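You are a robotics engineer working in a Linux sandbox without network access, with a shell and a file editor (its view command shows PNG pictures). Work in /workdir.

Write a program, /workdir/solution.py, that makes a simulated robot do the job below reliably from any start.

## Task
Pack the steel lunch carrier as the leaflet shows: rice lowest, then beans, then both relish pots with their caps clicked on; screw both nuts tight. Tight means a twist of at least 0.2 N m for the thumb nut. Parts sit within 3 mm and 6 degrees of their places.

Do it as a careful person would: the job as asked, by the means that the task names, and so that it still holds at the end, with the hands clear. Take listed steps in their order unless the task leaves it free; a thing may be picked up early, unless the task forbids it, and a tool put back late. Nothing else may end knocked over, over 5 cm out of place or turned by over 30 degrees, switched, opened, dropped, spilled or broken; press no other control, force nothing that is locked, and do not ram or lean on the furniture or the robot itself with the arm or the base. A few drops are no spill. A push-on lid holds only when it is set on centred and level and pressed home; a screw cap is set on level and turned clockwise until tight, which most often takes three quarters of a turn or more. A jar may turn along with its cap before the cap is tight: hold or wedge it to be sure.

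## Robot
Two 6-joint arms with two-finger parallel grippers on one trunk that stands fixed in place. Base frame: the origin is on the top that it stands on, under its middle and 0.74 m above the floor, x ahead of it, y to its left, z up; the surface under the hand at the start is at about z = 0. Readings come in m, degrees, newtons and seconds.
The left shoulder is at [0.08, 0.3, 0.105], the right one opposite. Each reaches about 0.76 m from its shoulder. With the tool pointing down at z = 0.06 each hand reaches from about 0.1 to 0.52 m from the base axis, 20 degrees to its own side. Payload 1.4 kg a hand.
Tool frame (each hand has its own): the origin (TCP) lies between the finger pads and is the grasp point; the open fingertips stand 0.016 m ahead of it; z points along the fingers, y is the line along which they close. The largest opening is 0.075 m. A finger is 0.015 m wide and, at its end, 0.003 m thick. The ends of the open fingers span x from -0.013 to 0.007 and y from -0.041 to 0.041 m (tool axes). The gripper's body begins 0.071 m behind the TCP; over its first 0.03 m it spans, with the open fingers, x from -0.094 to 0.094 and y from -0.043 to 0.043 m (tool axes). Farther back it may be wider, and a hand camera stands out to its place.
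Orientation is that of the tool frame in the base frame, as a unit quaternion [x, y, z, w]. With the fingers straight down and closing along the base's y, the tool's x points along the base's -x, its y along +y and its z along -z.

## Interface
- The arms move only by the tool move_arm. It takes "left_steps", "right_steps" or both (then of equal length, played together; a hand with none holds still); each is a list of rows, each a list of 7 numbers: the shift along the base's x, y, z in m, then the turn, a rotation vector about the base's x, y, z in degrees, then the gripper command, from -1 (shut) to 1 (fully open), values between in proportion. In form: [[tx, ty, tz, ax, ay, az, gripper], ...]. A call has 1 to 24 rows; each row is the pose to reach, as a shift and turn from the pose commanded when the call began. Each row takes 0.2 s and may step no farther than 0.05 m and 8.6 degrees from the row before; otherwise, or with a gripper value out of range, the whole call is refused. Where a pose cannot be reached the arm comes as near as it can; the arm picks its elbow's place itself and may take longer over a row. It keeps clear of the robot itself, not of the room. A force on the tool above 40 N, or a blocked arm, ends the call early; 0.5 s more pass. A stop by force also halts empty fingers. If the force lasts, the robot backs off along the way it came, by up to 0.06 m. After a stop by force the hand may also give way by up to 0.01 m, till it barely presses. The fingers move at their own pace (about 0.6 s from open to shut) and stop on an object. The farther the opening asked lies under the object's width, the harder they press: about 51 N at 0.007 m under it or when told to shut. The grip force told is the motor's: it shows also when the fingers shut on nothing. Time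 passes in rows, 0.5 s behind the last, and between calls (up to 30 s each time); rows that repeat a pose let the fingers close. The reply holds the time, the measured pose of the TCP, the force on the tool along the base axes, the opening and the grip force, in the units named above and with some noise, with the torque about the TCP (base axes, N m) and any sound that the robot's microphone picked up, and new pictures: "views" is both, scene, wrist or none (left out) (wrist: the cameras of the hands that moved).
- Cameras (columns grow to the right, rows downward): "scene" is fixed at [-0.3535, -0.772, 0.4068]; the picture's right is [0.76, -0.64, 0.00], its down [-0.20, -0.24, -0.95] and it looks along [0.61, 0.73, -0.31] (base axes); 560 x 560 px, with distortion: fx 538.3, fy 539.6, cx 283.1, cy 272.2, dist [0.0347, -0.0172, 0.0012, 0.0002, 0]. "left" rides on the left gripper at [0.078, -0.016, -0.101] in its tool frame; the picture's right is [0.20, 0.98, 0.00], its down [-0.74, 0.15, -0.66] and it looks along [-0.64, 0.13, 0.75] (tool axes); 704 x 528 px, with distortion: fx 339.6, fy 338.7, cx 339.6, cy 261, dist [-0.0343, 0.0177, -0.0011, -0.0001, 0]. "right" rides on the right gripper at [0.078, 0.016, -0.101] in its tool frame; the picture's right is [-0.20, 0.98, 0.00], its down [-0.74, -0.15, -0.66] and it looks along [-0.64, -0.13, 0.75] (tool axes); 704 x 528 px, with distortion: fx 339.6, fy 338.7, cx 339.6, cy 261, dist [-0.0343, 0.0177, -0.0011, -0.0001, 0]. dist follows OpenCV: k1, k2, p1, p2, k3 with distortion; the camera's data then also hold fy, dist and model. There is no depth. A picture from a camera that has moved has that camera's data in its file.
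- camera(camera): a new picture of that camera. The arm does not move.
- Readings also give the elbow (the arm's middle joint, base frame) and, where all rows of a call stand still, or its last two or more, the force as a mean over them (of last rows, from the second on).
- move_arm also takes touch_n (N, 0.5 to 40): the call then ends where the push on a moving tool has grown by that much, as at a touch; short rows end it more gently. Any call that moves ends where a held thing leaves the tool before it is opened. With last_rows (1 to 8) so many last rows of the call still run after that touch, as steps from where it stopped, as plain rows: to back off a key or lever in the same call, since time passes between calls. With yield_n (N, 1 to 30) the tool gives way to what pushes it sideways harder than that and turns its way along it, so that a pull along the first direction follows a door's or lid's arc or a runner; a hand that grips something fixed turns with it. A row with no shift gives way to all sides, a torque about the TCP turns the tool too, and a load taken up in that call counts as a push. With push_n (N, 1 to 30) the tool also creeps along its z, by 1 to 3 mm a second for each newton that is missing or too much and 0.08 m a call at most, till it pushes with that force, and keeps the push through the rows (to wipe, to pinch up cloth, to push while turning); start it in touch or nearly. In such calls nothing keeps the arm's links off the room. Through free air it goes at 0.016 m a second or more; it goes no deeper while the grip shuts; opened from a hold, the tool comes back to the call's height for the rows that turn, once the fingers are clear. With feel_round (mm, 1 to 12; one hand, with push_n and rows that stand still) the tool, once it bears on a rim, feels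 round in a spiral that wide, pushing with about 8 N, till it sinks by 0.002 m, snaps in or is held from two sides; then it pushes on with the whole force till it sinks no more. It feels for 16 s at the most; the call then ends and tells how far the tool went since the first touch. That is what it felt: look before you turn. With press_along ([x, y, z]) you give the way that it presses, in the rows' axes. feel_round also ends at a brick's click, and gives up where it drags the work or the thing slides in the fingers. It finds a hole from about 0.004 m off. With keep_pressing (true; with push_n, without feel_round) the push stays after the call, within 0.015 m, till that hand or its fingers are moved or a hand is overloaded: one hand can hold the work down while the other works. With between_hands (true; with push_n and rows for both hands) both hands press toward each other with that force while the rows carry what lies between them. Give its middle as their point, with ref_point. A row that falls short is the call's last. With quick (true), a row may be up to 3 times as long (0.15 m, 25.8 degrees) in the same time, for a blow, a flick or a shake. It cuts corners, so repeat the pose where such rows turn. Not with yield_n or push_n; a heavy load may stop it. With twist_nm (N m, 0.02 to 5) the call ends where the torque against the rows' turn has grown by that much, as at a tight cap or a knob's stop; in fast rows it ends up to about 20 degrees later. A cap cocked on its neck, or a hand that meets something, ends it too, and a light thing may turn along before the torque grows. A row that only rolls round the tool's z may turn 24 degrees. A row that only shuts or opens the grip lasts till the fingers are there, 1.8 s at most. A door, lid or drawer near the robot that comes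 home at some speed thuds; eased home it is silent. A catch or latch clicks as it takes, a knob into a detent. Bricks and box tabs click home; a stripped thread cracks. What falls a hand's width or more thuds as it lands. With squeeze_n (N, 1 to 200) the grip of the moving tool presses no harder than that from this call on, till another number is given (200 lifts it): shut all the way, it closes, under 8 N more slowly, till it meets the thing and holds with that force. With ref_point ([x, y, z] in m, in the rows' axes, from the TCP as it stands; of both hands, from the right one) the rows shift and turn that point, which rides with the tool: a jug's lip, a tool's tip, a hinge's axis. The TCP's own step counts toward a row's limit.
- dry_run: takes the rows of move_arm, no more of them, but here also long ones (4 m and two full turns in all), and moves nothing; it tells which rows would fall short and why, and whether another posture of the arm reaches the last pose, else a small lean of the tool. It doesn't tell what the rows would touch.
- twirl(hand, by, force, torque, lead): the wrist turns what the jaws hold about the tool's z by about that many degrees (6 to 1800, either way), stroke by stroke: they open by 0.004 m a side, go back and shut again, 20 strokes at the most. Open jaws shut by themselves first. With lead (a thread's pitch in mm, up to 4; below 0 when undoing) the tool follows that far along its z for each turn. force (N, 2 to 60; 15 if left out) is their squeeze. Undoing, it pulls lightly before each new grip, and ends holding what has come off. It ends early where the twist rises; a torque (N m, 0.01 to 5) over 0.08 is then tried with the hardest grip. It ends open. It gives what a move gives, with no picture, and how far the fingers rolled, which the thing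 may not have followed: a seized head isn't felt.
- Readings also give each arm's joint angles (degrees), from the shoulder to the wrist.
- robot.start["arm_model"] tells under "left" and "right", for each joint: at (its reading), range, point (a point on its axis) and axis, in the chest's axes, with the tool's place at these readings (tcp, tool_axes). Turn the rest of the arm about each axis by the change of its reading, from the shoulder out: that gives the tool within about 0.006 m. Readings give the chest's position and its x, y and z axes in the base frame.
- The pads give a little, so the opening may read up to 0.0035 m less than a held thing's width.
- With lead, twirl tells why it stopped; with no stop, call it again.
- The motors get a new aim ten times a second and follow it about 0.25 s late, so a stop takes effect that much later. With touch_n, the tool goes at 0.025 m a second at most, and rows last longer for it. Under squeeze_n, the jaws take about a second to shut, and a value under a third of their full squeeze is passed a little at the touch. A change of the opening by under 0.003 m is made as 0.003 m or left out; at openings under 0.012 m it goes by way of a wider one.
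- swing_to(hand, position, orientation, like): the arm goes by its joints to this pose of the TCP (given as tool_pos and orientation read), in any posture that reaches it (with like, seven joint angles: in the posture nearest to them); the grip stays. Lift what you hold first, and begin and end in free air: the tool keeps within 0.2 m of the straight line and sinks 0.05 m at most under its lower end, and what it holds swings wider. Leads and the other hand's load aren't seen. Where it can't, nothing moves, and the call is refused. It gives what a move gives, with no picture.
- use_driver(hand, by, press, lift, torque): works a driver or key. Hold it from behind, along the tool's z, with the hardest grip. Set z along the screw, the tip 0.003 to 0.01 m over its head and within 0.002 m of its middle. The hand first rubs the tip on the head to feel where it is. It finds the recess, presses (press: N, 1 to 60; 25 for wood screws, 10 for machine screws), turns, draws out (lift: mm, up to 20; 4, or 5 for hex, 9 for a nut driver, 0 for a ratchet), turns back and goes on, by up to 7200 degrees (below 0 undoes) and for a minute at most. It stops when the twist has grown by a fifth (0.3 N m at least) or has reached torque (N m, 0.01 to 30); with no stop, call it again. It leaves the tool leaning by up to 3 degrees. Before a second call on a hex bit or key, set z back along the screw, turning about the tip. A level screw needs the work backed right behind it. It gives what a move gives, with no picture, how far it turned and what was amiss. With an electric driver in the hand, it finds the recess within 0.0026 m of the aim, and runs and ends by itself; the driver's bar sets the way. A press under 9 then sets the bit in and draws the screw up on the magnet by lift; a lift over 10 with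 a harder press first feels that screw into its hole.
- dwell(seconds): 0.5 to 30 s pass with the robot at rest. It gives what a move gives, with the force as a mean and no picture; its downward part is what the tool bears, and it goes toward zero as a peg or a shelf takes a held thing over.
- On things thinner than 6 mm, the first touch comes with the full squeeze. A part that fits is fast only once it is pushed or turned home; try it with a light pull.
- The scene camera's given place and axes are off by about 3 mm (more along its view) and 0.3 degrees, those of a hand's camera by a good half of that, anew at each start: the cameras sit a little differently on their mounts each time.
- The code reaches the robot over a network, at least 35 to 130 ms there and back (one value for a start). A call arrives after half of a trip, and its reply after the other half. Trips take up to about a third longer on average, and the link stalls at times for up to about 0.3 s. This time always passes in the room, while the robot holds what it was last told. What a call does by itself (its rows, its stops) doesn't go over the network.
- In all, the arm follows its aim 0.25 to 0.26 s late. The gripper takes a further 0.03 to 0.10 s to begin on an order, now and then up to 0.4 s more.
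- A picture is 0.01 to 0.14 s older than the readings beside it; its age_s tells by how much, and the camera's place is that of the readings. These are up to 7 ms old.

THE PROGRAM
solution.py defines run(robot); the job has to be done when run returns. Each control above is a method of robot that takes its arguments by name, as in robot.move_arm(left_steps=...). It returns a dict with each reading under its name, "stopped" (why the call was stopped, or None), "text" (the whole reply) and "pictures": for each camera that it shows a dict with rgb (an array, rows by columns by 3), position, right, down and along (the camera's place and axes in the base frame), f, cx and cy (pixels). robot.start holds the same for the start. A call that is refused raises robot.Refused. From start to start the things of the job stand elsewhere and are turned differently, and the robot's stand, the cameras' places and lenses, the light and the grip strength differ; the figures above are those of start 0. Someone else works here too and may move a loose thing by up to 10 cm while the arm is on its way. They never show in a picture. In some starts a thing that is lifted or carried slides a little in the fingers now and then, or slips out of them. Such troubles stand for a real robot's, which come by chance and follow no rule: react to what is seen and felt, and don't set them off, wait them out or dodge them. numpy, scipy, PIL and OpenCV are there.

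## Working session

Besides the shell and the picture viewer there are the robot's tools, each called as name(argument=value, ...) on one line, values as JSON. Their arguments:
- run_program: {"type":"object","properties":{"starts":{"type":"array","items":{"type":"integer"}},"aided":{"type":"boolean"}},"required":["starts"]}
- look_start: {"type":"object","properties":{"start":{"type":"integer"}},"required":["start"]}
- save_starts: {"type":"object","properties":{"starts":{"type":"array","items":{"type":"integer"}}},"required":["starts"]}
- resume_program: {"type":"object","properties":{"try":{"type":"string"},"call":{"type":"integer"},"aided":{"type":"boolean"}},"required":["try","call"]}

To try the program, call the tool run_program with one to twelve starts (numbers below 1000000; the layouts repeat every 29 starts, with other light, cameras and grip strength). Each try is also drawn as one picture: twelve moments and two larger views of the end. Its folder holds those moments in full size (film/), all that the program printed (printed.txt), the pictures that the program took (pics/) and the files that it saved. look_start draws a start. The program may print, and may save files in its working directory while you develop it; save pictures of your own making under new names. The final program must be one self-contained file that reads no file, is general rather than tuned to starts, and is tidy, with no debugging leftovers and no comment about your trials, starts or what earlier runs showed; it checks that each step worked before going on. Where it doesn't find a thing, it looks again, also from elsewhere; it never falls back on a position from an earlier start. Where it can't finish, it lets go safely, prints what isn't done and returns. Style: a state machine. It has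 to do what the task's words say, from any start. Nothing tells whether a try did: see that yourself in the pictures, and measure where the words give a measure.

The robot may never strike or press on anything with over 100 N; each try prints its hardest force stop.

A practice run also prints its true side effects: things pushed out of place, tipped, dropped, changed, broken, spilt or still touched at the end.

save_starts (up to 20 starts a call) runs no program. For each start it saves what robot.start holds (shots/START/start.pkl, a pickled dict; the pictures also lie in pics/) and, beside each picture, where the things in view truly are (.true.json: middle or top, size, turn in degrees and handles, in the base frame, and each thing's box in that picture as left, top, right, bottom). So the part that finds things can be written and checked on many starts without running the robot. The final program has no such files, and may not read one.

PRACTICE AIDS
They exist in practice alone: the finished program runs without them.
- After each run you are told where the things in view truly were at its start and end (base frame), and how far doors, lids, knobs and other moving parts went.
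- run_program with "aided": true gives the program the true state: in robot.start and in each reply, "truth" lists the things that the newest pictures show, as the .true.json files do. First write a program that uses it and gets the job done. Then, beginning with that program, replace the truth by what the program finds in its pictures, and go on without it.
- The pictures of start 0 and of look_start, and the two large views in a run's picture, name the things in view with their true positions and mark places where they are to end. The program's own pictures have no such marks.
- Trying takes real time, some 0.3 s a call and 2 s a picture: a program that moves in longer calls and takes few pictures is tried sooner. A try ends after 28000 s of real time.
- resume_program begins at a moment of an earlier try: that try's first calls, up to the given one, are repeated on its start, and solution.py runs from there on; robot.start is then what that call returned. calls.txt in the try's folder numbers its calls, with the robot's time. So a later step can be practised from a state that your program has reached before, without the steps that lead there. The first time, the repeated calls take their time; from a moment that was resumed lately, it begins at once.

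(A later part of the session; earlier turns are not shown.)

```bash
cd /workdir/dev; cat src/a_geometry.py src/b_shapes.py
```

```text
import copy
import functools
import itertools
from dataclasses import dataclass

import cv2
import numpy as np
from scipy.spatial import ConvexHull
from scipy.spatial.transform import Rotation

DEG = np.pi / 180
X, Y, Z = np.eye(3)


# ---------------------------------------------------------------- rigid motions

def vec(*values):
    return np.array(values, float)


def norm(v):
    return np.linalg.norm(v, axis=-1)


def unit(v):
    return v / (norm(v)[..., None] + 1e-12)


def wrap(angle, period=360.0):
    return (angle + period / 2) % period - period / 2


def rotation(rotvec):
    return cv2.Rodrigues(np.asarray(rotvec, float))[0]


def rotvec(matrix):
    skew = vec(matrix[2, 1] - matrix[1, 2], matrix[0, 2] - matrix[2, 0], matrix[1, 0] - matrix[0, 1]) / 2
    angle = np.arctan2(norm(skew), (np.trace(matrix) - 1) / 2)
    return unit(skew) * angle if angle < 3 else cv2.Rodrigues(np.ascontiguousarray(matrix))[0].ravel()


def pose(position=(0, 0, 0), axes=np.eye(3)):
    T = np.eye(4)
    T[:3, :3], T[:3, 3] = axes, position
    return T


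def tidy_pose(position, axes):
    u, _, vt = np.linalg.svd(np.array(axes, float))
    return pose(position, u @ vt)


def upright(position, yaw=0.0):
    return pose(position, rotation(Z * yaw * DEG))


def inverse(T):
    return pose(-T[:3, 3] @ T[:3, :3], T[:3, :3].T)


def place(T, points):
    return np.asarray(points) @ T[:3, :3].T + T[:3, 3]


def shifted(T, shift):
    return pose(T[:3, 3] + shift, T[:3, :3])


def raised(T, height):
    return shifted(T, Z * height)


def nudged(T, twist):
    """T shifted by twist[:3] and turned about its own origin by twist[3:], along the outer axes."""
    return pose(T[:3, 3] + twist[:3], rotation(twist[3:]) @ T[:3, :3])


def between(A, B):
    """The twist that nudges A onto B."""
    return np.r_[B[:3, 3] - A[:3, 3], rotvec(B[:3, :3] @ A[:3, :3].T)]


def turned_about(point, rotvec_):
    R = rotation(rotvec_)
    return pose(point - R @ point, R)


def yaw_of(T):
    return np.arctan2(T[1, 0], T[0, 0]) / DEG


def tilt_of(T):
    return np.arccos(np.clip(T[2, 2], -1, 1)) / DEG


def heading(v):
    return np.arctan2(v[1], v[0]) / DEG


def picture_pose(picture):
    return tidy_pose(vec(*picture["position"]) * 1000, np.transpose([picture[axis] for axis in ("right", "down", "along")]))


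def read_pose(reply, side):
    return pose(vec(*reply[side + "_tool_pos"]) * 1000, Rotation.from_quat(reply[side + "_orientation"]).as_matrix())


def hand_pose(position, yaw=0.0, pitch=0.0):
    """Fingers down, the camera looking toward yaw; pitch swings the fingers that way too."""
    return pose(position, rotation(Z * yaw * DEG) @ rotation(Y * (180 - pitch) * DEG))


# ---------------------------------------------------------------- arm kinematics

class Chain:
    """One arm's joints, and the calibration that turns motor readings into true poses.

    The calibration holds six joint offsets, a shift and a turn of the arm's foot,
    and a shift and a turn of the camera on its mount.
    """

    SPREAD = np.r_[vec(.7, .5, .5, 6, 3, 3) * DEG, 25, 12, 12, vec(.3, .3, .1) * DEG, .5, .5, .5, vec(.2, .2, .2) * DEG]
    FOOT_PITCH = -0.55 * DEG

    def __init__(self, start, side):
        model = start["arm_model"][side]
        self.real = [i for i, (low, high) in enumerate(model["range"]) if high > low]
        chest = vec(*start["chest position"])
        self.at = np.array(model["at"])[self.real] * DEG
        self.low, self.high = np.array(model["range"])[self.real].T * DEG
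        self.points = (np.array(model["point"])[self.real] + chest) * 1000
        self.axes = unit(np.array(model["axis"])[self.real])
        self.tool = tidy_pose((chest + model["tcp"]) * 1000, np.transpose(model["tool_axes"]))
        self.foot = self.points[0] * vec(1, 1, 0)
        self.mount = inverse(self.tool) @ picture_pose(start["pictures"][side])
        self.calibration = np.zeros(18)

    @staticmethod
    def bend(q):
        """How the joints give under the arm's own weight."""
        return vec(0, 0.3 * np.sin(q[1]), 0.55, 1.25 * np.sin(q[1:4].sum()), 0.95 * np.cos(q[4]), 0) * DEG

    def forward(self, q, true=True):
        """The tool's pose, with the joints' axes and a point on each."""
        T = np.eye(4)
        if true:
            q = q + self.bend(q) + self.calibration[:6]
            T = shifted(turned_about(self.foot, self.calibration[9:12] + Y * self.FOOT_PITCH), self.calibration[6:9])
        axes, points = self.axes.copy(), self.points.copy()
        for i in range(6):
            axes[i], points[i] = T[:3, :3] @ axes[i], place(T, points[i])
            T = T @ turned_about(self.points[i], self.axes[i] * (q[i] - self.at[i]))
        return T @ self.tool, axes, points

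    def tool_pose(self, q, true=True):
        return self.forward(q, true)[0]

    @staticmethod
    def jacobian(point, axes, points):
        return np.r_[np.cross(axes, point - points).T, axes.T]

    def solve(self, goal, q, true=True):
        """Joint angles for a tool pose, heedless of the limits; None where it is out of reach."""
        weight = vec(1, 1, 1, 200, 200, 200)
        for _ in range(30):
            T, axes, points = self.forward(q, true)
            error = between(T, goal) * weight
            if norm(error) < 0.01:
                return q
            J = self.jacobian(T[:3, 3], axes, points) * weight[:, None]
            step = np.linalg.solve(J.T @ J + np.eye(6), J.T @ error)
            q = q + step / max(1, np.abs(step).max() / 0.5)
        return None

    def margin(self, q):
        """Degrees left to the nearest joint limit."""
        return -np.inf if q is None else min((q - self.low).min(), (self.high - q).min()) / DEG

    @property
    def camera_on_tool(self):
        return nudged(self.mount, self.calibration[12:])

    def camera_pose(self, q):
        return self.tool_pose(q) @ self.camera_on_tool

    def camera_jacobian(self, q):
        """How the calibration nudges the camera."""
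        T, axes, points = self.forward(q)
        eye = place(T, self.mount[:3, 3])
        J = np.zeros((6, 18))
        J[:, :6] = self.jacobian(eye, axes, points)
        J[:3, 6:9] = np.eye(3)
        J[:, 9:12] = self.jacobian(eye, np.eye(3), self.foot)
        J[:3, 12:15] = J[3:, 15:] = T[:3, :3]
        return J


# ---------------------------------------------------------------- outlines
# An outline has a row for each sample: point, tangent, the way it faces, tone and tube radius.
# The inside lies left of the tangent; the tone is the colour step from outside to inside.

ANY = vec(0, 0, 0)
BRIGHT = unit(vec(1, 1, 1))
STEEL = unit(vec(1, 0, 0.6))
WHITE = unit(vec(0.5, 0.3, 1))
ORANGE = unit(vec(1, 0, -1))
RED = unit(vec(0.6, -1, -0.4))
BLUE = unit(vec(-1, -0.2, 0.7))
BLACK = unit(vec(0, -1, -0.3))
NEAR, FAR = (1, 0), (-1, 0)


def samples(points, tangents, tone, swell=0.0, facing=ANY):
    columns = [np.broadcast_to(column, (len(points), 3)) for column in (points, tangents, facing, tone)]
    return np.column_stack(columns + [np.full(len(points), float(swell))])


def ring(radius, z, tone, count, facing=(0, 0), x=0.0, y=0.0, swell=0.0, arc=(0, 360)):
    """A level circle, seen where the way given by facing (outward, upward) points toward the eye."""
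    angles = (arc[0] + (np.arange(count) + 0.5) / count * (arc[1] - arc[0])) * DEG
    out = np.c_[np.cos(angles), np.sin(angles), np.zeros(count)]
    return samples(vec(x, y, z) + radius * out, np.cross(Z, out), tone, swell, facing[0] * out + facing[1] * Z)


def line(a, b, tone, count, swell=0.0, facing=ANY):
    a, b = vec(*a), vec(*b)
    return samples(a + (b - a) * (np.arange(count)[:, None] + 0.5) / count, unit(b - a), tone, swell, facing)


def shaft(a, b, radius, tone, count):
    return np.vstack([line(a, b, tone, count, radius), line(b, a, tone, count, radius)])


def join(*outlines):
    return np.vstack(outlines)


def oval(half_width, half_height, z, count):
    """An upright ellipse in the plane of x and z."""
    cos, sin = (f((np.arange(count) + 0.5) / count * 2 * np.pi)[:, None] for f in (np.cos, np.sin))
    return samples(X * half_width * cos + Z * (z + half_height * sin), unit(Z * half_height * cos - X * half_width * sin), ANY)


def moved(outline, T):
    return np.c_[place(T, outline[:, :3]), outline[:, 3:6] @ T[:3, :3].T, outline[:, 6:9] @ T[:3, :3].T, outline[:, 9:]]


def drum(radius, bottom, top, tone, count, x=0.0, y=0.0):
    """The silhouette of an upright cylinder, seen from above."""
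    return join(ring(radius, bottom, tone, count, NEAR, x, y), ring(radius, top, tone, count, FAR, x, y),
                shaft((x, y, bottom), (x, y, top), radius, tone, int(count * (top - bottom) / (6 * radius)) + 1))


def box(xs, ys, zs):
    return np.array(list(itertools.product(xs, ys, zs)), float)


def plate(half_length, half_width, corner, middle, tone, spacing):
    """The top edge of a flat plate with round corners."""
    pieces = []
    for quarter, (along, across) in enumerate([(half_length, half_width), (half_width, half_length)] * 2):
        side = line((corner - along, -across, 0), (along - corner, -across, 0), tone, round(2 * along / spacing))
        bend = ring(corner, 0, tone, round(1.6 * corner / spacing), x=along - corner, y=corner - across, arc=(-90, 0))
        points, tangents = (join(side, bend)[:, i:i + 3] @ rotation(Z * quarter * np.pi / 2).T for i in (0, 3))
        pieces.append(samples(points + middle, tangents, tone))
    return join(*pieces)


# ---------------------------------------------------------------- the parts
# Each stands on its origin; x runs along its ears, rods, holes or flat side.

@dataclass(eq=False)
class Part:
    """A kind of thing. Its round body hides what lies behind; after a turn by period it looks the same.

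    The foot holds outlines that show only while it is lifted; unseen holds beads that have no outline;
    screens are boxes, as middle and half size, in its other pieces that hide things.
    """

    name: str
    outline: np.ndarray
    radius: float = 0.0
    height: float = 0.0
    period: float = 0.0
    hollow: bool = False
    least: float = 0.55
    foot: tuple = ()
    unseen: tuple = ()
    screens: tuple = ()

    def beads(self):
        """Small balls along its edges, as rows of middle and radius."""
        beads = np.vstack([np.c_[self.outline[:, :3], np.abs(self.outline[:, 12])], *self.unseen])
        return beads[beads[:, 3] < 10]

    def planes(self):
        """Planes that enclose it."""
        normals = unit(np.vstack([ring(1, 0, ANY, 24, arc=(-7.5, 352.5))[:, :3], Z, -Z]))
        reach = (self.outline[:, :3] @ normals.T + np.abs(self.outline[:, 12:])).max(0)
        return np.c_[normals, -np.r_[reach[:-1], 0]]


SIDES = (-1, 1)
ROD_X, ROD_TOP = 64.0, 168.0
PLATE_TOP = 6.0
SOCKET_X, SOCKET_Y, SOCKET_TOP = 30.0, 71.8, 45.4
RIM_RADIUS, RIM_TOP = 49.1, 45.3
EAR_BOTTOM = 27.0
SEAT_X, SEAT_TOP = 22.5, 3.0
TIER, LID_SEAT, CAP_SEAT, BAR_SEAT = 48.0, 35.0, 17.6, 150.0
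THREAD_START, NUT_SEAT, THREAD_LEAD = 162.0, 155.8, 1.0
BOARD_TOP = 8.0


RIM = join(ring(RIM_RADIUS, 44.5, STEEL, 80, swell=1.2), ring(RIM_RADIUS, 44.5, -WHITE, 80, swell=-1.2))
EARS = join(*[join(ring(7.8, 38.9, ANY, 20, FAR, side * ROD_X, arc=(-50 - 90 * side, 230 - 90 * side)),
                   ring(7.8, EAR_BOTTOM, ANY, 20, NEAR, side * ROD_X, arc=(-50 - 90 * side, 230 - 90 * side)),
                   ring(3.72, 38.9, -BRIGHT, 18, x=side * ROD_X)) for side in SIDES])


def tin_part(name, band):
    outline = join(ring(49.33, 44.5, ANY, 80, (-1, 0.1), swell=0.87), ring(48.1, 44.9, ANY, 80, (1, -0.1)), EARS,
                   ring(50.15, 6.9, band, 40, (1, -0.15)), ring(50.15, 18.8, -band, 40, (1, -0.15)),
                   ring(47.7, 2.2, ANY, 40, (1, -0.3), swell=2.5), shaft((0, 0, 20), (0, 0, 42), 50, ANY, 5))
    return Part(name, outline, 47.3, 44.5, 180, hollow=True, least=0.5,
                screens=[((side * ROD_X, 0, 33), (5.2, 5.2, 5.4)) for side in SIDES])


def cutlery_part(name, tone, head):
    neck = [line((side * 3.2, 0, 80), (side * 3.2, 0, 95), ANY, 5) for side in SIDES]
    return Part(name, join(shaft((0, 0, 32), (0, 0, 74), 4.8, tone, 14), ring(4.3, 78, tone, 8, FAR), *neck, head), period=180,
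                foot=(shaft((0, 0, 5), (0, 0, 32), 4.8, tone, 9), ring(1.5, 3.3, tone, 14, (1, 0), swell=3.3)))


RICE = tin_part("rice tin", unit(vec(1, 0.3, -1)))
BEANS = tin_part("bean tin", RED)
RELISH = tin_part("relish tin", unit(vec(-0.3, -1, 0.7)))
TINS = (RICE, BEANS, RELISH)
LID = Part("lid", join(ring(52.13, 11.9, STEEL, 80), ring(44.4, 11.9, ANY, 60), drum(8.9, 0.8, 10.4, -BRIGHT, 20)),
           51.3, 11.3, hollow=True)
POT = Part("relish pot", join(ring(13.8, 24.5, RED, 36), ring(19, 0, WHITE, 36, NEAR), shaft((0, 0, 0), (0, 0, 17), 19, WHITE, 5),
                              ring(19, 17.6, WHITE, 36, (1, 0.4)), ring(16.3, 23.4, WHITE, 36, (-1, -0.4))), 15, 22)
CAP = Part("cap", drum(18.9, 0, 8.7, ORANGE, 44), 18, 8)
NUT = Part("thumb nut", join(drum(12.7, 4, 16, BLACK, 36), ring(2.9, 16, -BRIGHT, 14)), 11, 15, least=0.45)
BAR = Part("carrying bar", join(plate(75, 10.1, 0, (0, 0, 5.1), STEEL, 5.3), shaft((-18, 0, 39.4), (18, 0, 39.4), 6.6, BLACK, 8),
                                *[ring(3.58, 5.1, -STEEL, 14, x=side * ROD_X) for side in SIDES]), period=180,
           unseen=[(side * 24, 0, z, 4) for side in SIDES for z in range(8, 40, 4)],
           screens=[((0, 0, 2.5), (74.5, 9.6, 2.2)), ((0, 0, 39.4), (18, 4.6, 4.6)), *[((side * 24, 0, 22), (3, 3, 18)) for side in SIDES]])
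SPOON = cutlery_part("spoon", RED, oval(15.1, 20.9, 117.6, 32))
FORK = cutlery_part("fork", BLUE, join(line((-10, 0, 108.4), (10, 0, 108.4), ANY, 6), *[
    join(line((side * 11.3, 0, 99), (side * 11.3, 0, 137), ANY, 10), line((side * 4, 0, 98.3), (side * 10, 0, 98.3), ANY, 3))
    for side in SIDES]))
FRAME = Part("frame", join(plate(80, 70.5, 20.7, (0, 14.1, 5.1), ANY, 6.1), *[
    join(drum(8.06, 5.1, SOCKET_TOP, tone, 16, side * SOCKET_X, SOCKET_Y),
         ring(5.16, SOCKET_TOP, -BRIGHT, 14, x=side * SOCKET_X, y=SOCKET_Y),
         shaft((side * ROD_X, 0, 6), (side * ROD_X, 0, 126), 2.95, ANY, 20),
         shaft((side * ROD_X, 0, 126), (side * ROD_X, 0, 155), 2.95, ANY, 12),
         shaft((side * ROD_X, 0, 157), (side * ROD_X, 0, ROD_TOP - 1), 2.8, ANY, 4))
    for side, tone in zip(SIDES, (RED, BLUE))]), period=360)


# ---------------------------------------------------------------- the hand

def hand_bodies(width):
    """Corners of the convex pieces of the hand that its own camera sees."""
    bodies = [box((-98, 6), (-49, 49), (-100, -69)), box((-98, 14), (-26, 26), (-100, -68))]
    levels = [box((back, 7.5), (0, thick), (z,)) for z, back, thick in
              ((15, -7, 2), (-14, -35, 6.5), (-33, -59, 15.5), (-48, -96, 24), (-70, -98, 25))]
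    for side, piece in itertools.product(SIDES, zip(levels, levels[1:])):
        bodies.append((np.vstack(piece) + Y * width / 2) * vec(1, side, 1))
    return bodies


@functools.cache
def hand_hulls(width, camera_y):
    """The bounding planes of all pieces of the hand, its wrist and its camera."""
    mount = [box((-76, -12), (-32, 32), (-190, -100)), box((64, 92), (camera_y - 14, camera_y + 14), (-117, -86)),
             np.vstack([box((-14,), (-10, 10), (-126, -104)), box((66,), (camera_y - 9, camera_y + 9), (-120, -100))])]
    return [np.unique(ConvexHull(corners).equations.round(4), axis=0) for corners in hand_bodies(width) + mount]


def finger_outline(width, camera_side):
    pieces = []
    for side in SIDES:
        edges = [((6.4, 7.0, -9.1), (6.2, 3.0, 13.9), 10), ((6.5, 20.9, -44.1), (6.4, 8.0, -13.1), 20),
                 ((-11.4, -0.2, 7.9), (-47.7, 2.1, -32.1), 22), ((4.4, 0.9, 17.3), (4.4, 0.3, 17.3), 3),
                 ((4.4, 26.5, -57.1), (4.4, 26.4, -52.1), 6) if side == camera_side else
                 ((5.4, 24.1, -65.1), (5.4, 24.0, -51.1), 12)]
        for a, b, count in edges:
            ends = [(vec(*end) + Y * width / 2) * vec(1, side, 1) for end in (a, b)]
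            pieces.append(line(*ends[::side], -BRIGHT, count))
    return join(*pieces)
```

```bash
cd /workdir/dev; cat src/c_vision.py src/d_arm.py
```

```text
# ---------------------------------------------------------------- pictures

class View:
    """One picture of a hand camera, with the arm's joints when it was taken."""

    def __init__(self, picture, chain, q, width):
        rgb = picture["rgb"].astype(np.float32)
        self.image = cv2.GaussianBlur(rgb / max(np.percentile(rgb, 90), 30.0), (0, 0), 0.8).astype(np.float32)
        self.focal = vec(picture["f"], picture.get("fy", picture["f"]))
        self.middle = vec(picture["cx"], picture["cy"])
        self.dist = vec(*picture.get("dist", np.zeros(5)))
        self.chain, self.q, self.width = chain, q, width
        self.slack, self.anchor, self.spread = np.zeros(6), np.zeros(6), VIEW_SLACK
        self.blockers = []
        self.update()
        self.clear = np.zeros(rgb.shape[:2], np.uint8)
        self.clear[5:-5, 5:-5] = 1

    def update(self):
        self.pose = nudged(self.chain.camera_pose(self.q), self.slack)
        self.eye = self.pose[:3, 3]

    @property
    def tool(self):
        return self.pose @ inverse(self.chain.camera_on_tool)

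    def project(self, points):
        local = (points - self.eye) @ self.pose[:3, :3]
        depth = np.maximum(local[..., 2], 1.0)
        x, y = local[..., 0] / depth, local[..., 1] / depth
        k1, k2, p1, p2, _ = self.dist
        r2 = np.minimum(x * x + y * y, 4.0)
        gain = 1 + r2 * (k1 + r2 * k2)
        return np.stack([x * gain + 2 * p1 * x * y + p2 * (r2 + 2 * x * x),
                         y * gain + 2 * p2 * x * y + p1 * (r2 + 2 * y * y)], -1) * self.focal + self.middle

    def hide(self, corners, margin=5):
        """Disregard what lies behind the convex body with these corners."""
        hull = cv2.convexHull(np.clip(self.project(corners), -5000, 5000).astype(np.int32))
        cv2.fillConvexPoly(self.clear, hull, 0)
        cv2.polylines(self.clear, [hull], True, 0, 2 * margin)

    def hide_hand(self):
        for corners in hand_bodies(self.width):
            self.hide(place(self.tool, corners))
        return self

    def lookup(self, table, pixels):
        rows, columns = self.clear.shape
        return table[np.clip(pixels[..., 1] + 0.5, 0, rows - 1).astype(int),
                     np.clip(pixels[..., 0] + 0.5, 0, columns - 1).astype(int)]

    def unblocked(self, points):
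        hidden = np.zeros(len(points), bool)
        for thing in self.blockers:
            hidden |= thing.hides(self.eye, points)
        return ~hidden

    def trace(self, outline, T, shifts=0.0):
        """An outline's points at pose T, their pixels, the outward normals there, and which are in sight."""
        points = place(T, outline[:, 0:3]) + shifts
        ray = points - self.eye
        outward = np.cross(ray, outline[:, 3:6] @ T[:3, :3].T)
        gap, swell = norm(outward), outline[:, 12]
        bulge = swell / np.sqrt(np.maximum(1 - (swell / (gap + 1e-9)) ** 2, 0.1))
        outward = unit(outward)
        points = points + outward * bulge[..., None]
        pixels = self.project(points)
        along = unit(self.project(points + outline[:, 3:6] @ T[:3, :3].T * 0.1) - pixels)
        normals = along[..., ::-1] * vec(-1, 1)
        facing = outline[:, 6:9] @ T[:3, :3].T
        seen = (self.lookup(self.clear, pixels) > 0) & ((facing * ray).sum(-1) <= -swell * norm(facing))
        return points, pixels, normals, seen & (gap > 0.15 * norm(ray))

    def measure(self, outline, T, reach):
        """Seek each edge within reach pixels: the points, how far outward the edges lie, their normals and weights."""
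        points, pixels, normals, seen = self.trace(outline, T)
        seen &= self.unblocked(points)
        points, pixels, normals, tone = points[seen], pixels[seen], normals[seen], outline[seen, 9:12]
        if not len(points):
            return points, np.zeros(0), normals, np.zeros(0)
        steps = np.arange(-reach - 1.5, reach + 1.6, 0.5)
        profile = 0
        for aside in (-1.2, 0, 1.2):
            where = (pixels + aside * normals[:, ::-1] * vec(1, -1))[:, None] + normals[:, None] * steps[:, None]
            profile = profile + cv2.remap(self.image, where.astype(np.float32), None, cv2.INTER_LINEAR,
                                          borderMode=cv2.BORDER_REPLICATE) / 3
        steps, strength = steps[2:-2], toned(profile[:, :-4] - profile[:, 4:], tone[:, None])
        left, middle, right = strength[:, :-2], strength[:, 1:-1], strength[:, 2:]
        merit = middle * (middle > left) * (middle >= right) * np.exp(-(steps[1:-1] / reach) ** 2)
        best = (np.arange(len(points)), merit.argmax(1))
        left, middle, right = left[best], middle[best], right[best]
        offsets = steps[1:-1][best[1]] + np.clip((right - left) / (4 * np.maximum(2 * middle - left - right, 1e-6)), -1, 1)
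        return points, offsets, normals, np.clip((middle - 0.02) / 0.06, 0, 1) * (merit[best] > 0)


def toned(difference, tone):
    """How well a colour step from outside to inside agrees with a tone; without a tone any step counts."""
    return np.where(norm(tone) > 0, (difference * tone).sum(-1), norm(difference))


# ---------------------------------------------------------------- finding and fitting things

def leeway(aside, up, tilt, turn):
    return vec(aside, aside, up, tilt * DEG, tilt * DEG, turn * DEG)


STANDING = leeway(100, 0.3, 0.1, 10)
VIEW_SLACK = leeway(0.25, 0.25, 0.08, 0.08)


class Thing:
    """A part at a pose; spread tells how far a fit may take it from the pose it is expected at."""

    def __init__(self, part, T, spread=STANDING):
        self.part, self.outline = part, part.outline
        self.expect(T, spread)

    def expect(self, T, spread):
        self.pose, self.expected, self.spread = T, T, spread

    @property
    def at(self):
        return self.pose[:3, 3]

    def hides(self, eye, points):
        """Which points it keeps from the eye; into a hollow body the eye sees from above."""
        radius, height = self.part.radius, self.part.height
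        eye, points = (place(inverse(self.pose), p) for p in (eye, points))
        rays = points - eye
        top, bottom = ((z - eye[2]) / (rays[:, 2] + 1e-9) for z in (height, 0))
        enters, leaves = np.clip(np.sort([top, bottom], axis=0), 0, 1)
        nearest = np.clip(-rays[:, :2] @ eye[:2] / (norm(rays[:, :2]) ** 2 + 1e-9), enters, leaves)
        through = (leaves > enters) & (norm(eye[:2] + nearest[:, None] * rays[:, :2]) < radius)
        inside = (norm(points[:, :2]) < 0.9 * radius) & (points[:, 2] > 0) & (norm(eye[:2] + top[:, None] * rays[:, :2]) < radius)
        hidden = through & ~(inside & self.part.hollow)
        for middle, half in self.part.screens:
            enters, leaves = np.sort([(vec(*middle) + side * vec(*half) - eye) / (rays + 1e-9) for side in SIDES], axis=0)
            hidden |= np.maximum(enters.max(1), 0) < np.minimum(leaves.min(1), 1)
        return hidden


def match(views, outline, T, shifts, blur):
    """For each shift of pose T: how much of the outline shows within blur mm in the pictures, from -1 to 1."""
    total = count = 0
    for view in views:
        points, pixels, normals, seen = view.trace(outline, T, shifts[:, None])
        across = normals * (blur * view.focal[0] / norm(points - view.eye))[..., None]
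        inside, outside = (view.lookup(view.image, pixels + side * across) for side in SIDES)
        step = toned(inside - outside, outline[:, 9:12]) / (0.05 + 0.03 * (inside + outside).sum(-1))
        total, count = total + (np.clip(step, -1, 1) * seen).sum(1), count + seen.sum(1)
    return total / np.maximum(count, 0.5 * len(outline))


def search(views, outline, around, reach, pitch, yaws=(0,), apart=20, most=1):
    """The best poses, level with the pose around and within reach of it, each with its match."""
    xs, ys = (np.arange(-(r // pitch), r // pitch + 1) * pitch for r in np.broadcast_to(reach, 2))
    shifts = np.array([(x, y, 0.0) for x in xs for y in ys])
    poses = [nudged(around, vec(0, 0, 0, 0, 0, yaw * DEG)) for yaw in yaws]
    blocks = np.array_split(shifts, 1 + len(shifts) * len(outline) // 100000)
    scores = np.array([np.concatenate([match(views, outline, T, block, 0.7 * pitch) for block in blocks]) for T in poses])
    found = []
    while len(found) < most and scores.max() > 0:
        turn, shift = np.unravel_index(scores.argmax(), scores.shape)
        found.append((shifted(poses[turn], shifts[shift]), scores[turn, shift]))
        scores[:, norm(shifts - shifts[shift]) < apart] = 0
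    return found


def edge_terms(view, thing, reach):
    """Edge offsets in pixels, their weights, and how nudging the thing and the camera moves the outline."""
    points, offsets, normals, weights = view.measure(thing.outline, thing.pose, reach)
    pixels = view.project(points)
    slope = np.stack([((view.project(points + 0.1 * axis) - pixels) * normals).sum(-1) for axis in np.eye(3)], -1) / 0.1
    return offsets, weights, np.c_[slope, np.cross(points - thing.at, slope), -slope, -np.cross(points - view.eye, slope)]


def adjust(sightings, reaches=(6, 4, 3, 2, 2), chains=()):
    """Fit the things of all (view, thing) pairs to their edges, and with them these arms' calibration."""
    views = list(dict.fromkeys(view for view, _ in sightings))
    things = list(dict.fromkeys(thing for _, thing in sightings))
    owners = views + things + list(chains)
    spreads = [owner.spread for owner in views + things] + [chain.SPREAD for chain in chains]
    ends = np.cumsum([len(spread) for spread in spreads])
    slots = {owner: np.arange(end - len(spread), end) for owner, spread, end in zip(owners, spreads, ends)}
    stiffness = np.concatenate(spreads) ** -2.0
    for reach in reaches:
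        strain = np.concatenate([view.slack - view.anchor for view in views] + [between(t.expected, t.pose) for t in things]
                                + [chain.calibration for chain in chains])
        mounts = {view: view.chain.camera_jacobian(view.q) for view in views if view.chain in chains}
        terms = []
        for view, thing in sightings:
            offsets, weights, J = edge_terms(view, thing, reach)
            index = np.r_[slots[thing], slots[view]]
            if view in mounts:
                J, index = np.c_[J, J[:, 6:] @ mounts[view]], np.r_[index, slots[view.chain]]
            terms.append((offsets, weights, J, index))
        step = np.zeros(len(strain))
        for scale in reach * vec(1, 0.5, 0.25, 0.2):
            H, g = np.diag(stiffness), -stiffness * strain
            for offsets, weights, J, index in terms:
                weighted = J.T * weights / (1 + ((offsets - J @ step[index]) / scale) ** 2) ** 2
                H[np.ix_(index, index)] += weighted @ J
                g[index] += weighted @ offsets
            step = np.linalg.solve(H, g)
        for chain in chains:
            chain.calibration = chain.calibration + step[slots[chain]]
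        for thing in things:
            thing.pose = nudged(thing.pose, step[slots[thing]])
        for view in views:
            view.slack = view.slack + step[slots[view]]
            view.update()


def fit(views, thing, reaches=(6, 4, 3, 2, 2)):
    adjust([(view, thing) for view in views], reaches)
    return support(views, thing)


def tally(views, thing):
    """How many samples of a thing's outline lie on edges, and how many are in sight."""
    hits = [weights * (np.abs(offsets) < 1) for _, offsets, _, weights in
            (view.measure(thing.outline, thing.pose, 3) for view in views)]
    return sum(map(np.sum, hits)), sum(map(len, hits))


def support(views, thing):
    """The share of a thing's outline in sight that lies on edges."""
    hits, count = tally(views, thing)
    return hits / max(count, 0.3 * len(thing.outline))


def find_mount(view):
    """Set a chain's camera mount from where the open fingers show in its picture."""
    chain = view.chain
    outline = finger_outline(view.width, np.sign(chain.mount[1, 3]))
    fingers = Thing(Part("fingers", outline), view.tool, leeway(3, 3, 0.25, 0.25))
    if fit([view], fingers, (16, 12, 8, 5, 3, 2)) > 0.5:
        chain.mount = inverse(fingers.pose) @ view.pose
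    view.slack = np.zeros(6)
    view.update()


def fit_alone(view, thing, reaches):
    """Fit a thing to a view whose own pose is settled."""
    settled = copy.copy(view)
    settled.anchor, settled.spread = view.slack, VIEW_SLACK / 100
    return fit([settled], thing, reaches)


# ---------------------------------------------------------------- moving an arm

class Trouble(Exception):
    """A step did not work."""


class Lost(Trouble):
    """The step's thing is not where it was thought to be."""


class CarrierLost(Trouble):
    """The carrier is not where it was thought to be."""


class Stuck(Trouble):
    """The load does not go into its place."""


class Arm:
    """Moves a hand through true poses, making up for the joints' friction and give.

    The trim is what the last picture showed the calibration to be off by, there. The joints are
    springs, so the hand exerts a force (to bear a load or to press) by being aimed beside its pose.
    """

    DRAG = vec(0.16, 0.22, 0.17, 0.21, 0.18, 0.17) * DEG
    PLAY = vec(0.12, 0, 0, 0, 0, 0) * DEG
    STIFFNESS = vec(80, 80, 80, 10, 10, 10) * 1000
    RAMP = 1.2 * DEG
    OPEN = 75.0
    BERTH = vec(12, 6, 12, 0)
    POST = np.array([(0, 0, z, 26) for z in range(0, 300, 20)])

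    def __init__(self, robot, side):
        self.robot, self.side = robot, side
        self.chain = Chain(robot.start, side)
        self.q, self.heard = self.chain.at, ""
        self.read(robot.start)
        self.opening = self.OPEN
        self.sag, self.trim = np.zeros(6), np.eye(4)
        self.force, self.force_point = np.zeros(3), np.zeros(3)
        self.load, self.hold, self.widths = None, np.eye(4), (0, 0)
        self.take_stand()

    def read(self, reply):
        joints = vec(*reply[self.side + "_joint angles"])[self.chain.real] * DEG
        exact = self.chain.solve(read_pose(reply, self.side), joints, true=False)
        self.motors = joints if exact is None else exact
        self.q = np.clip(self.q, self.motors - self.PLAY, self.motors + self.PLAY)
        self.width = reply[self.side + "_width"] * 1000
        self.twist = reply[self.side + "_torque"][2]
        self.heard += reply.get("heard", "")
        self.reply = reply

    def take_stand(self):
        self.command = self.chain.tool_pose(self.motors, true=False)
        self.aim, self.way, self.lean = self.q, np.zeros(6), np.zeros(6)

    @property
    def pose(self):
        return self.trim @ self.chain.tool_pose(self.q)

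    def give(self, q):
        """How far the joints must be aimed beside q for the hand to exert its force."""
        T, axes, points = self.chain.forward(q)
        return self.force @ self.chain.jacobian(place(T, self.force_point), axes, points)[:3] / self.STIFFNESS

    def solve(self, T):
        """Joint angles for a pose, found from a posture that faces its wrist."""
        facing = heading(place(T, (-44, 0, -180)) - self.chain.foot)
        swing, roll = vec(facing, wrap(facing - heading(T[:3, 1]) + 90)) * np.sign(self.chain.axes[0, 2])
        return self.chain.solve(T, vec(swing, 0, 80, 70, 90, roll) * DEG)

    def margin(self, *poses):
        return min(self.chain.margin(self.solve(T)) for T in poses)

    def leaned(self, T, margin=3.0):
        """The pose, with the fingers leaning outward as far as the joints need."""
        axis = unit(np.cross(T[:3, 3] - self.chain.foot, Z))
        leans = [nudged(T, np.r_[0, 0, 0, axis * lean * DEG]) for lean in range(0, 40, 2)]
        return next((lean for lean in leans if self.margin(lean) > margin), T)

    @staticmethod
    def strides(twist, step):
        return int(max(norm(twist[:3]) / step, norm(twist[3:]) / (min(step, 24) / 4 * DEG))) + 1

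    def plan(self, poses, q, step=30.0):
        """Joint angles along straight lines through the poses; None where one is out of reach."""
        path, start = [], self.chain.tool_pose(q)
        for goal in (inverse(self.trim) @ T for T in poses):
            twist = between(start, goal)
            count = self.strides(twist, step)
            for i in range(1, count + 1):
                q = self.chain.solve(nudged(start, twist * i / count), q)
                if self.chain.margin(q) < 0.3:
                    return None
                path.append(q)
            start = goal
        return path

    def rows(self, commands):
        twists = [between(self.command, T) for T in commands]
        return {self.side + "_steps": [[*map(float, np.r_[twist[:3] / 1000, twist[3:] / DEG]), 2 * self.opening / self.OPEN - 1]
                                       for twist in twists]}

    def send(self, commands, **options):
        """Run rows; tells whether they all ran."""
        self.read(self.robot.move_arm(**self.rows(commands), **options))
        self.command = commands[-1]
        stopped = self.reply["stopped"] or next((key for key in self.reply if "out of reach" in key), "")
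        if stopped:
            self.take_stand()
        if self.load and not self.opening and ("left the tool" in stopped or not self.widths[0] <= self.width <= self.widths[1]):
            raise Lost(f"the {self.load.part.name} is not in the fingers")
        return not stopped

    def play(self, path, touching=False, **options):
        """Play joint angles as rows; tells whether they all ran. In touch with something the sag is not learnt."""
        self.way, commands = self.way * touching, [self.command]
        for q in path:
            self.way = np.clip(self.way + (q - self.aim) / (0.1 * DEG), -1, 1)
            change = self.give(q) - self.lean
            self.aim, self.lean = q, self.lean + change / max(1, np.abs(change).max() / self.RAMP)
            twist = between(commands[-1], self.chain.tool_pose(q + self.sag + self.lean + (self.DRAG + self.PLAY) * self.way, true=False))
            count = int(max(norm(twist[:3]) / 45, norm(twist[3:]) / (8 * DEG))) + 1
            commands += [nudged(commands[-1], twist * i / count) for i in range(1, count + 1)]
        if not all(self.send(commands[first:first + 24], **options) for first in range(1, len(commands), 24)):
            return False
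        if not touching:
            error = self.aim - self.q
            self.sag = np.clip(self.sag + error * np.interp(np.abs(error) / DEG, (0.15, 0.6), (0.4, 0.9)), -2 * DEG, 2 * DEG)
            self.aim = self.q
        return True

    def move(self, *poses, step=30.0, touching=False, **options):
        """Go along straight lines; only a move in touch with something may be stopped, and tells whether it ran."""
        path = self.plan(poses, self.aim, step)
        if path is None:
            raise Trouble(f"the {self.side} arm cannot reach there")
        return self.follow(path + path[-1:], touching, **options)

    def follow(self, path, touching=False, **options):
        ran = self.play(path, touching, **options)
        if not (ran or touching):
            raise Trouble(f"the {self.side} arm was stopped on its way")
        return ran

    def miss(self, goal, points=((0, 0, 0),)):
        """How far these points of the tool are from where the goal has them."""
        return place(self.pose, points) - place(goal, points)

    def settle(self, goal, within=0.7, points=((0, 0, 0),), tries=6):
        for _ in range(tries):
            if norm(self.miss(goal, points) * vec(1, 1, 0.6)).max() < within:
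                break
            self.move(goal, step=15)

    def press(self, force, point):
        """Stay where the hand is, and exert this force at a point of the tool."""
        self.force, self.force_point = force, point
        rows = int(np.abs(self.give(self.q) - self.lean).max() / self.RAMP) + 3
        return self.play([self.q] * rows, touching=True)

    def relax(self):
        self.press(np.zeros(3), self.force_point)

    def grip(self, opening, **options):
        self.opening = opening
        self.send([self.command] * 2, **options)

    def look(self):
        self.read(self.robot.dwell(seconds=0.5))
        picture = self.robot.camera(camera=self.side)["pictures"][self.side]
        view = View(picture, self.chain, self.q, self.width).hide_hand()
        view.slack = between(view.pose, self.trim @ view.pose)
        view.update()
        return view

    def room(self, q):
        """The gap that the robot reckons between the hand and its own body."""
        T, _, joints = self.chain.forward(q)
        balls = np.array([(-36, 0, -128, 38), (77, 1.5 * self.chain.mount[1, 3], -99, 10)] + [
            (x, side * y, z, radius) for side in SIDES for x, y, z, radius in ((-10, 52, -59, 9), (-44, 36, -75, 21), (-3, 30, -11, 1))])
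        body = np.vstack([np.c_[np.linspace(joints[1], joints[2], 12), [58] + 11 * [43]], np.r_[joints[0], 50], self.POST])
        return (norm(place(T, balls[:, :3])[:, None] - body[:, :3]) - balls[:, 3:] - body[:, 3]).min()

    def allows(self, T):
        """Whether the robot itself would take the hand to this pose."""
        q = self.solve(T)
        if self.room(q) > 12:
            return True
        way = [self.chain.tool_pose(stop, true=False) for stop in np.linspace(self.q, q, 5)[1:]]
        return "fall short" not in self.robot.dry_run(**self.rows(way))["text"]

    def clearance(self, T, opening, obstacles, hold=None):
        """The least gap between the obstacles and the hand at pose T, with its load if that is held at hold."""
        points = place(inverse(T), obstacles[:, :3])
        near = norm(points - vec(-10, 0, -50)) < 200
        bodies = [(points[near], planes) for planes in hand_hulls(round(opening), round(self.chain.mount[1, 3]))]
        if hold is not None:
            bodies.append((place(inverse(hold), points[near]), self.load.part.planes))
        return min(((inner @ planes[:, :3].T + planes[:, 3]).max(1) - obstacles[near, 3]).min(initial=50) for inner, planes in bodies)

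    def gaps(self, T, q, obstacles):
        """How far the hand and its load keep from the obstacles, the robot's body, the board, and a tilt that spills."""
        lowest, tilt = place(T, box((-7, 7), (-40, 40), (15,)))[:, 2].min(), 0
        if self.load:
            lowest = min(lowest, place(T @ self.hold, self.load.part.beads[:, :3])[:, 2].min())
            tilt = tilt_of(T @ self.hold)
        clearance = self.clearance(T, max(self.width, self.opening), obstacles, self.hold if self.load else None)
        return vec(clearance, self.room(q), lowest - BOARD_TOP, 25 - tilt)

    def swing(self, first, last):
        """Joint angles evenly between two postures."""
        poses = [self.chain.tool_pose(q) for q in np.linspace(first, last, 6)]
        count = max(self.strides(5 * between(a, b), 12) for a, b in zip(poses, poses[1:]))
        return list(np.linspace(first, last, count + 1))

    def exits(self, q, free):
        """The free ways from a posture up and outward, each with its cost."""
        T, found = self.chain.tool_pose(q), [(0, [q])]
        outward = unit((T[:3, 3] - self.chain.foot) * vec(1, 1, 0))
        for out, rise in itertools.product((0, 40), (15, 30, 50, 80, 110, 140, 170, 200)):
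            way = T[2, 3] + rise < 290 and self.plan([self.leaned(shifted(T, Z * rise + outward * out))], q, 12)
            if way and all(map(free, way)):
                found.append((rise + out, [q] + way))
        return found

    def travel(self, goal, obstacles):
        """Go to a pose by the shortest free way: out of the present pose, round the arm's foot, and in to the goal."""
        self.trim = np.eye(4)
        last = self.solve(goal)
        if self.chain.margin(last) < 0.3:
            raise Trouble(f"the {self.side} arm cannot reach there")
        ends = [(T, self.gaps(T, q, obstacles)) for T, q in ((self.pose, self.q), (goal, last))]

        def free(q):
            T = self.chain.tool_pose(q)
            needed = [gaps - 2 + 0.3 * max(0, norm((T - end)[:2, 3]) - 15) for end, gaps in ends]
            return (self.gaps(T, q, obstacles) >= np.min(needed + [self.BERTH], 0)).all()

        def ways():
            yield [self.q], [last]
            pairs = itertools.product(self.exits(self.q, free), self.exits(last, free))
            for (_, out), (_, back) in sorted(pairs, key=lambda pair: pair[0][0] + pair[1][0]):
                yield out, back

        for out, back in ways():
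            across = self.swing(out[-1], back[-1])
            if all(free(q) for first in range(4) for q in across[first::4]):
                return self.follow([q for leg in (out, across, back[::-1]) for q in leg[:0:-2][::-1]] + [last])
        raise Trouble(f"the {self.side} arm has no free way there")
```

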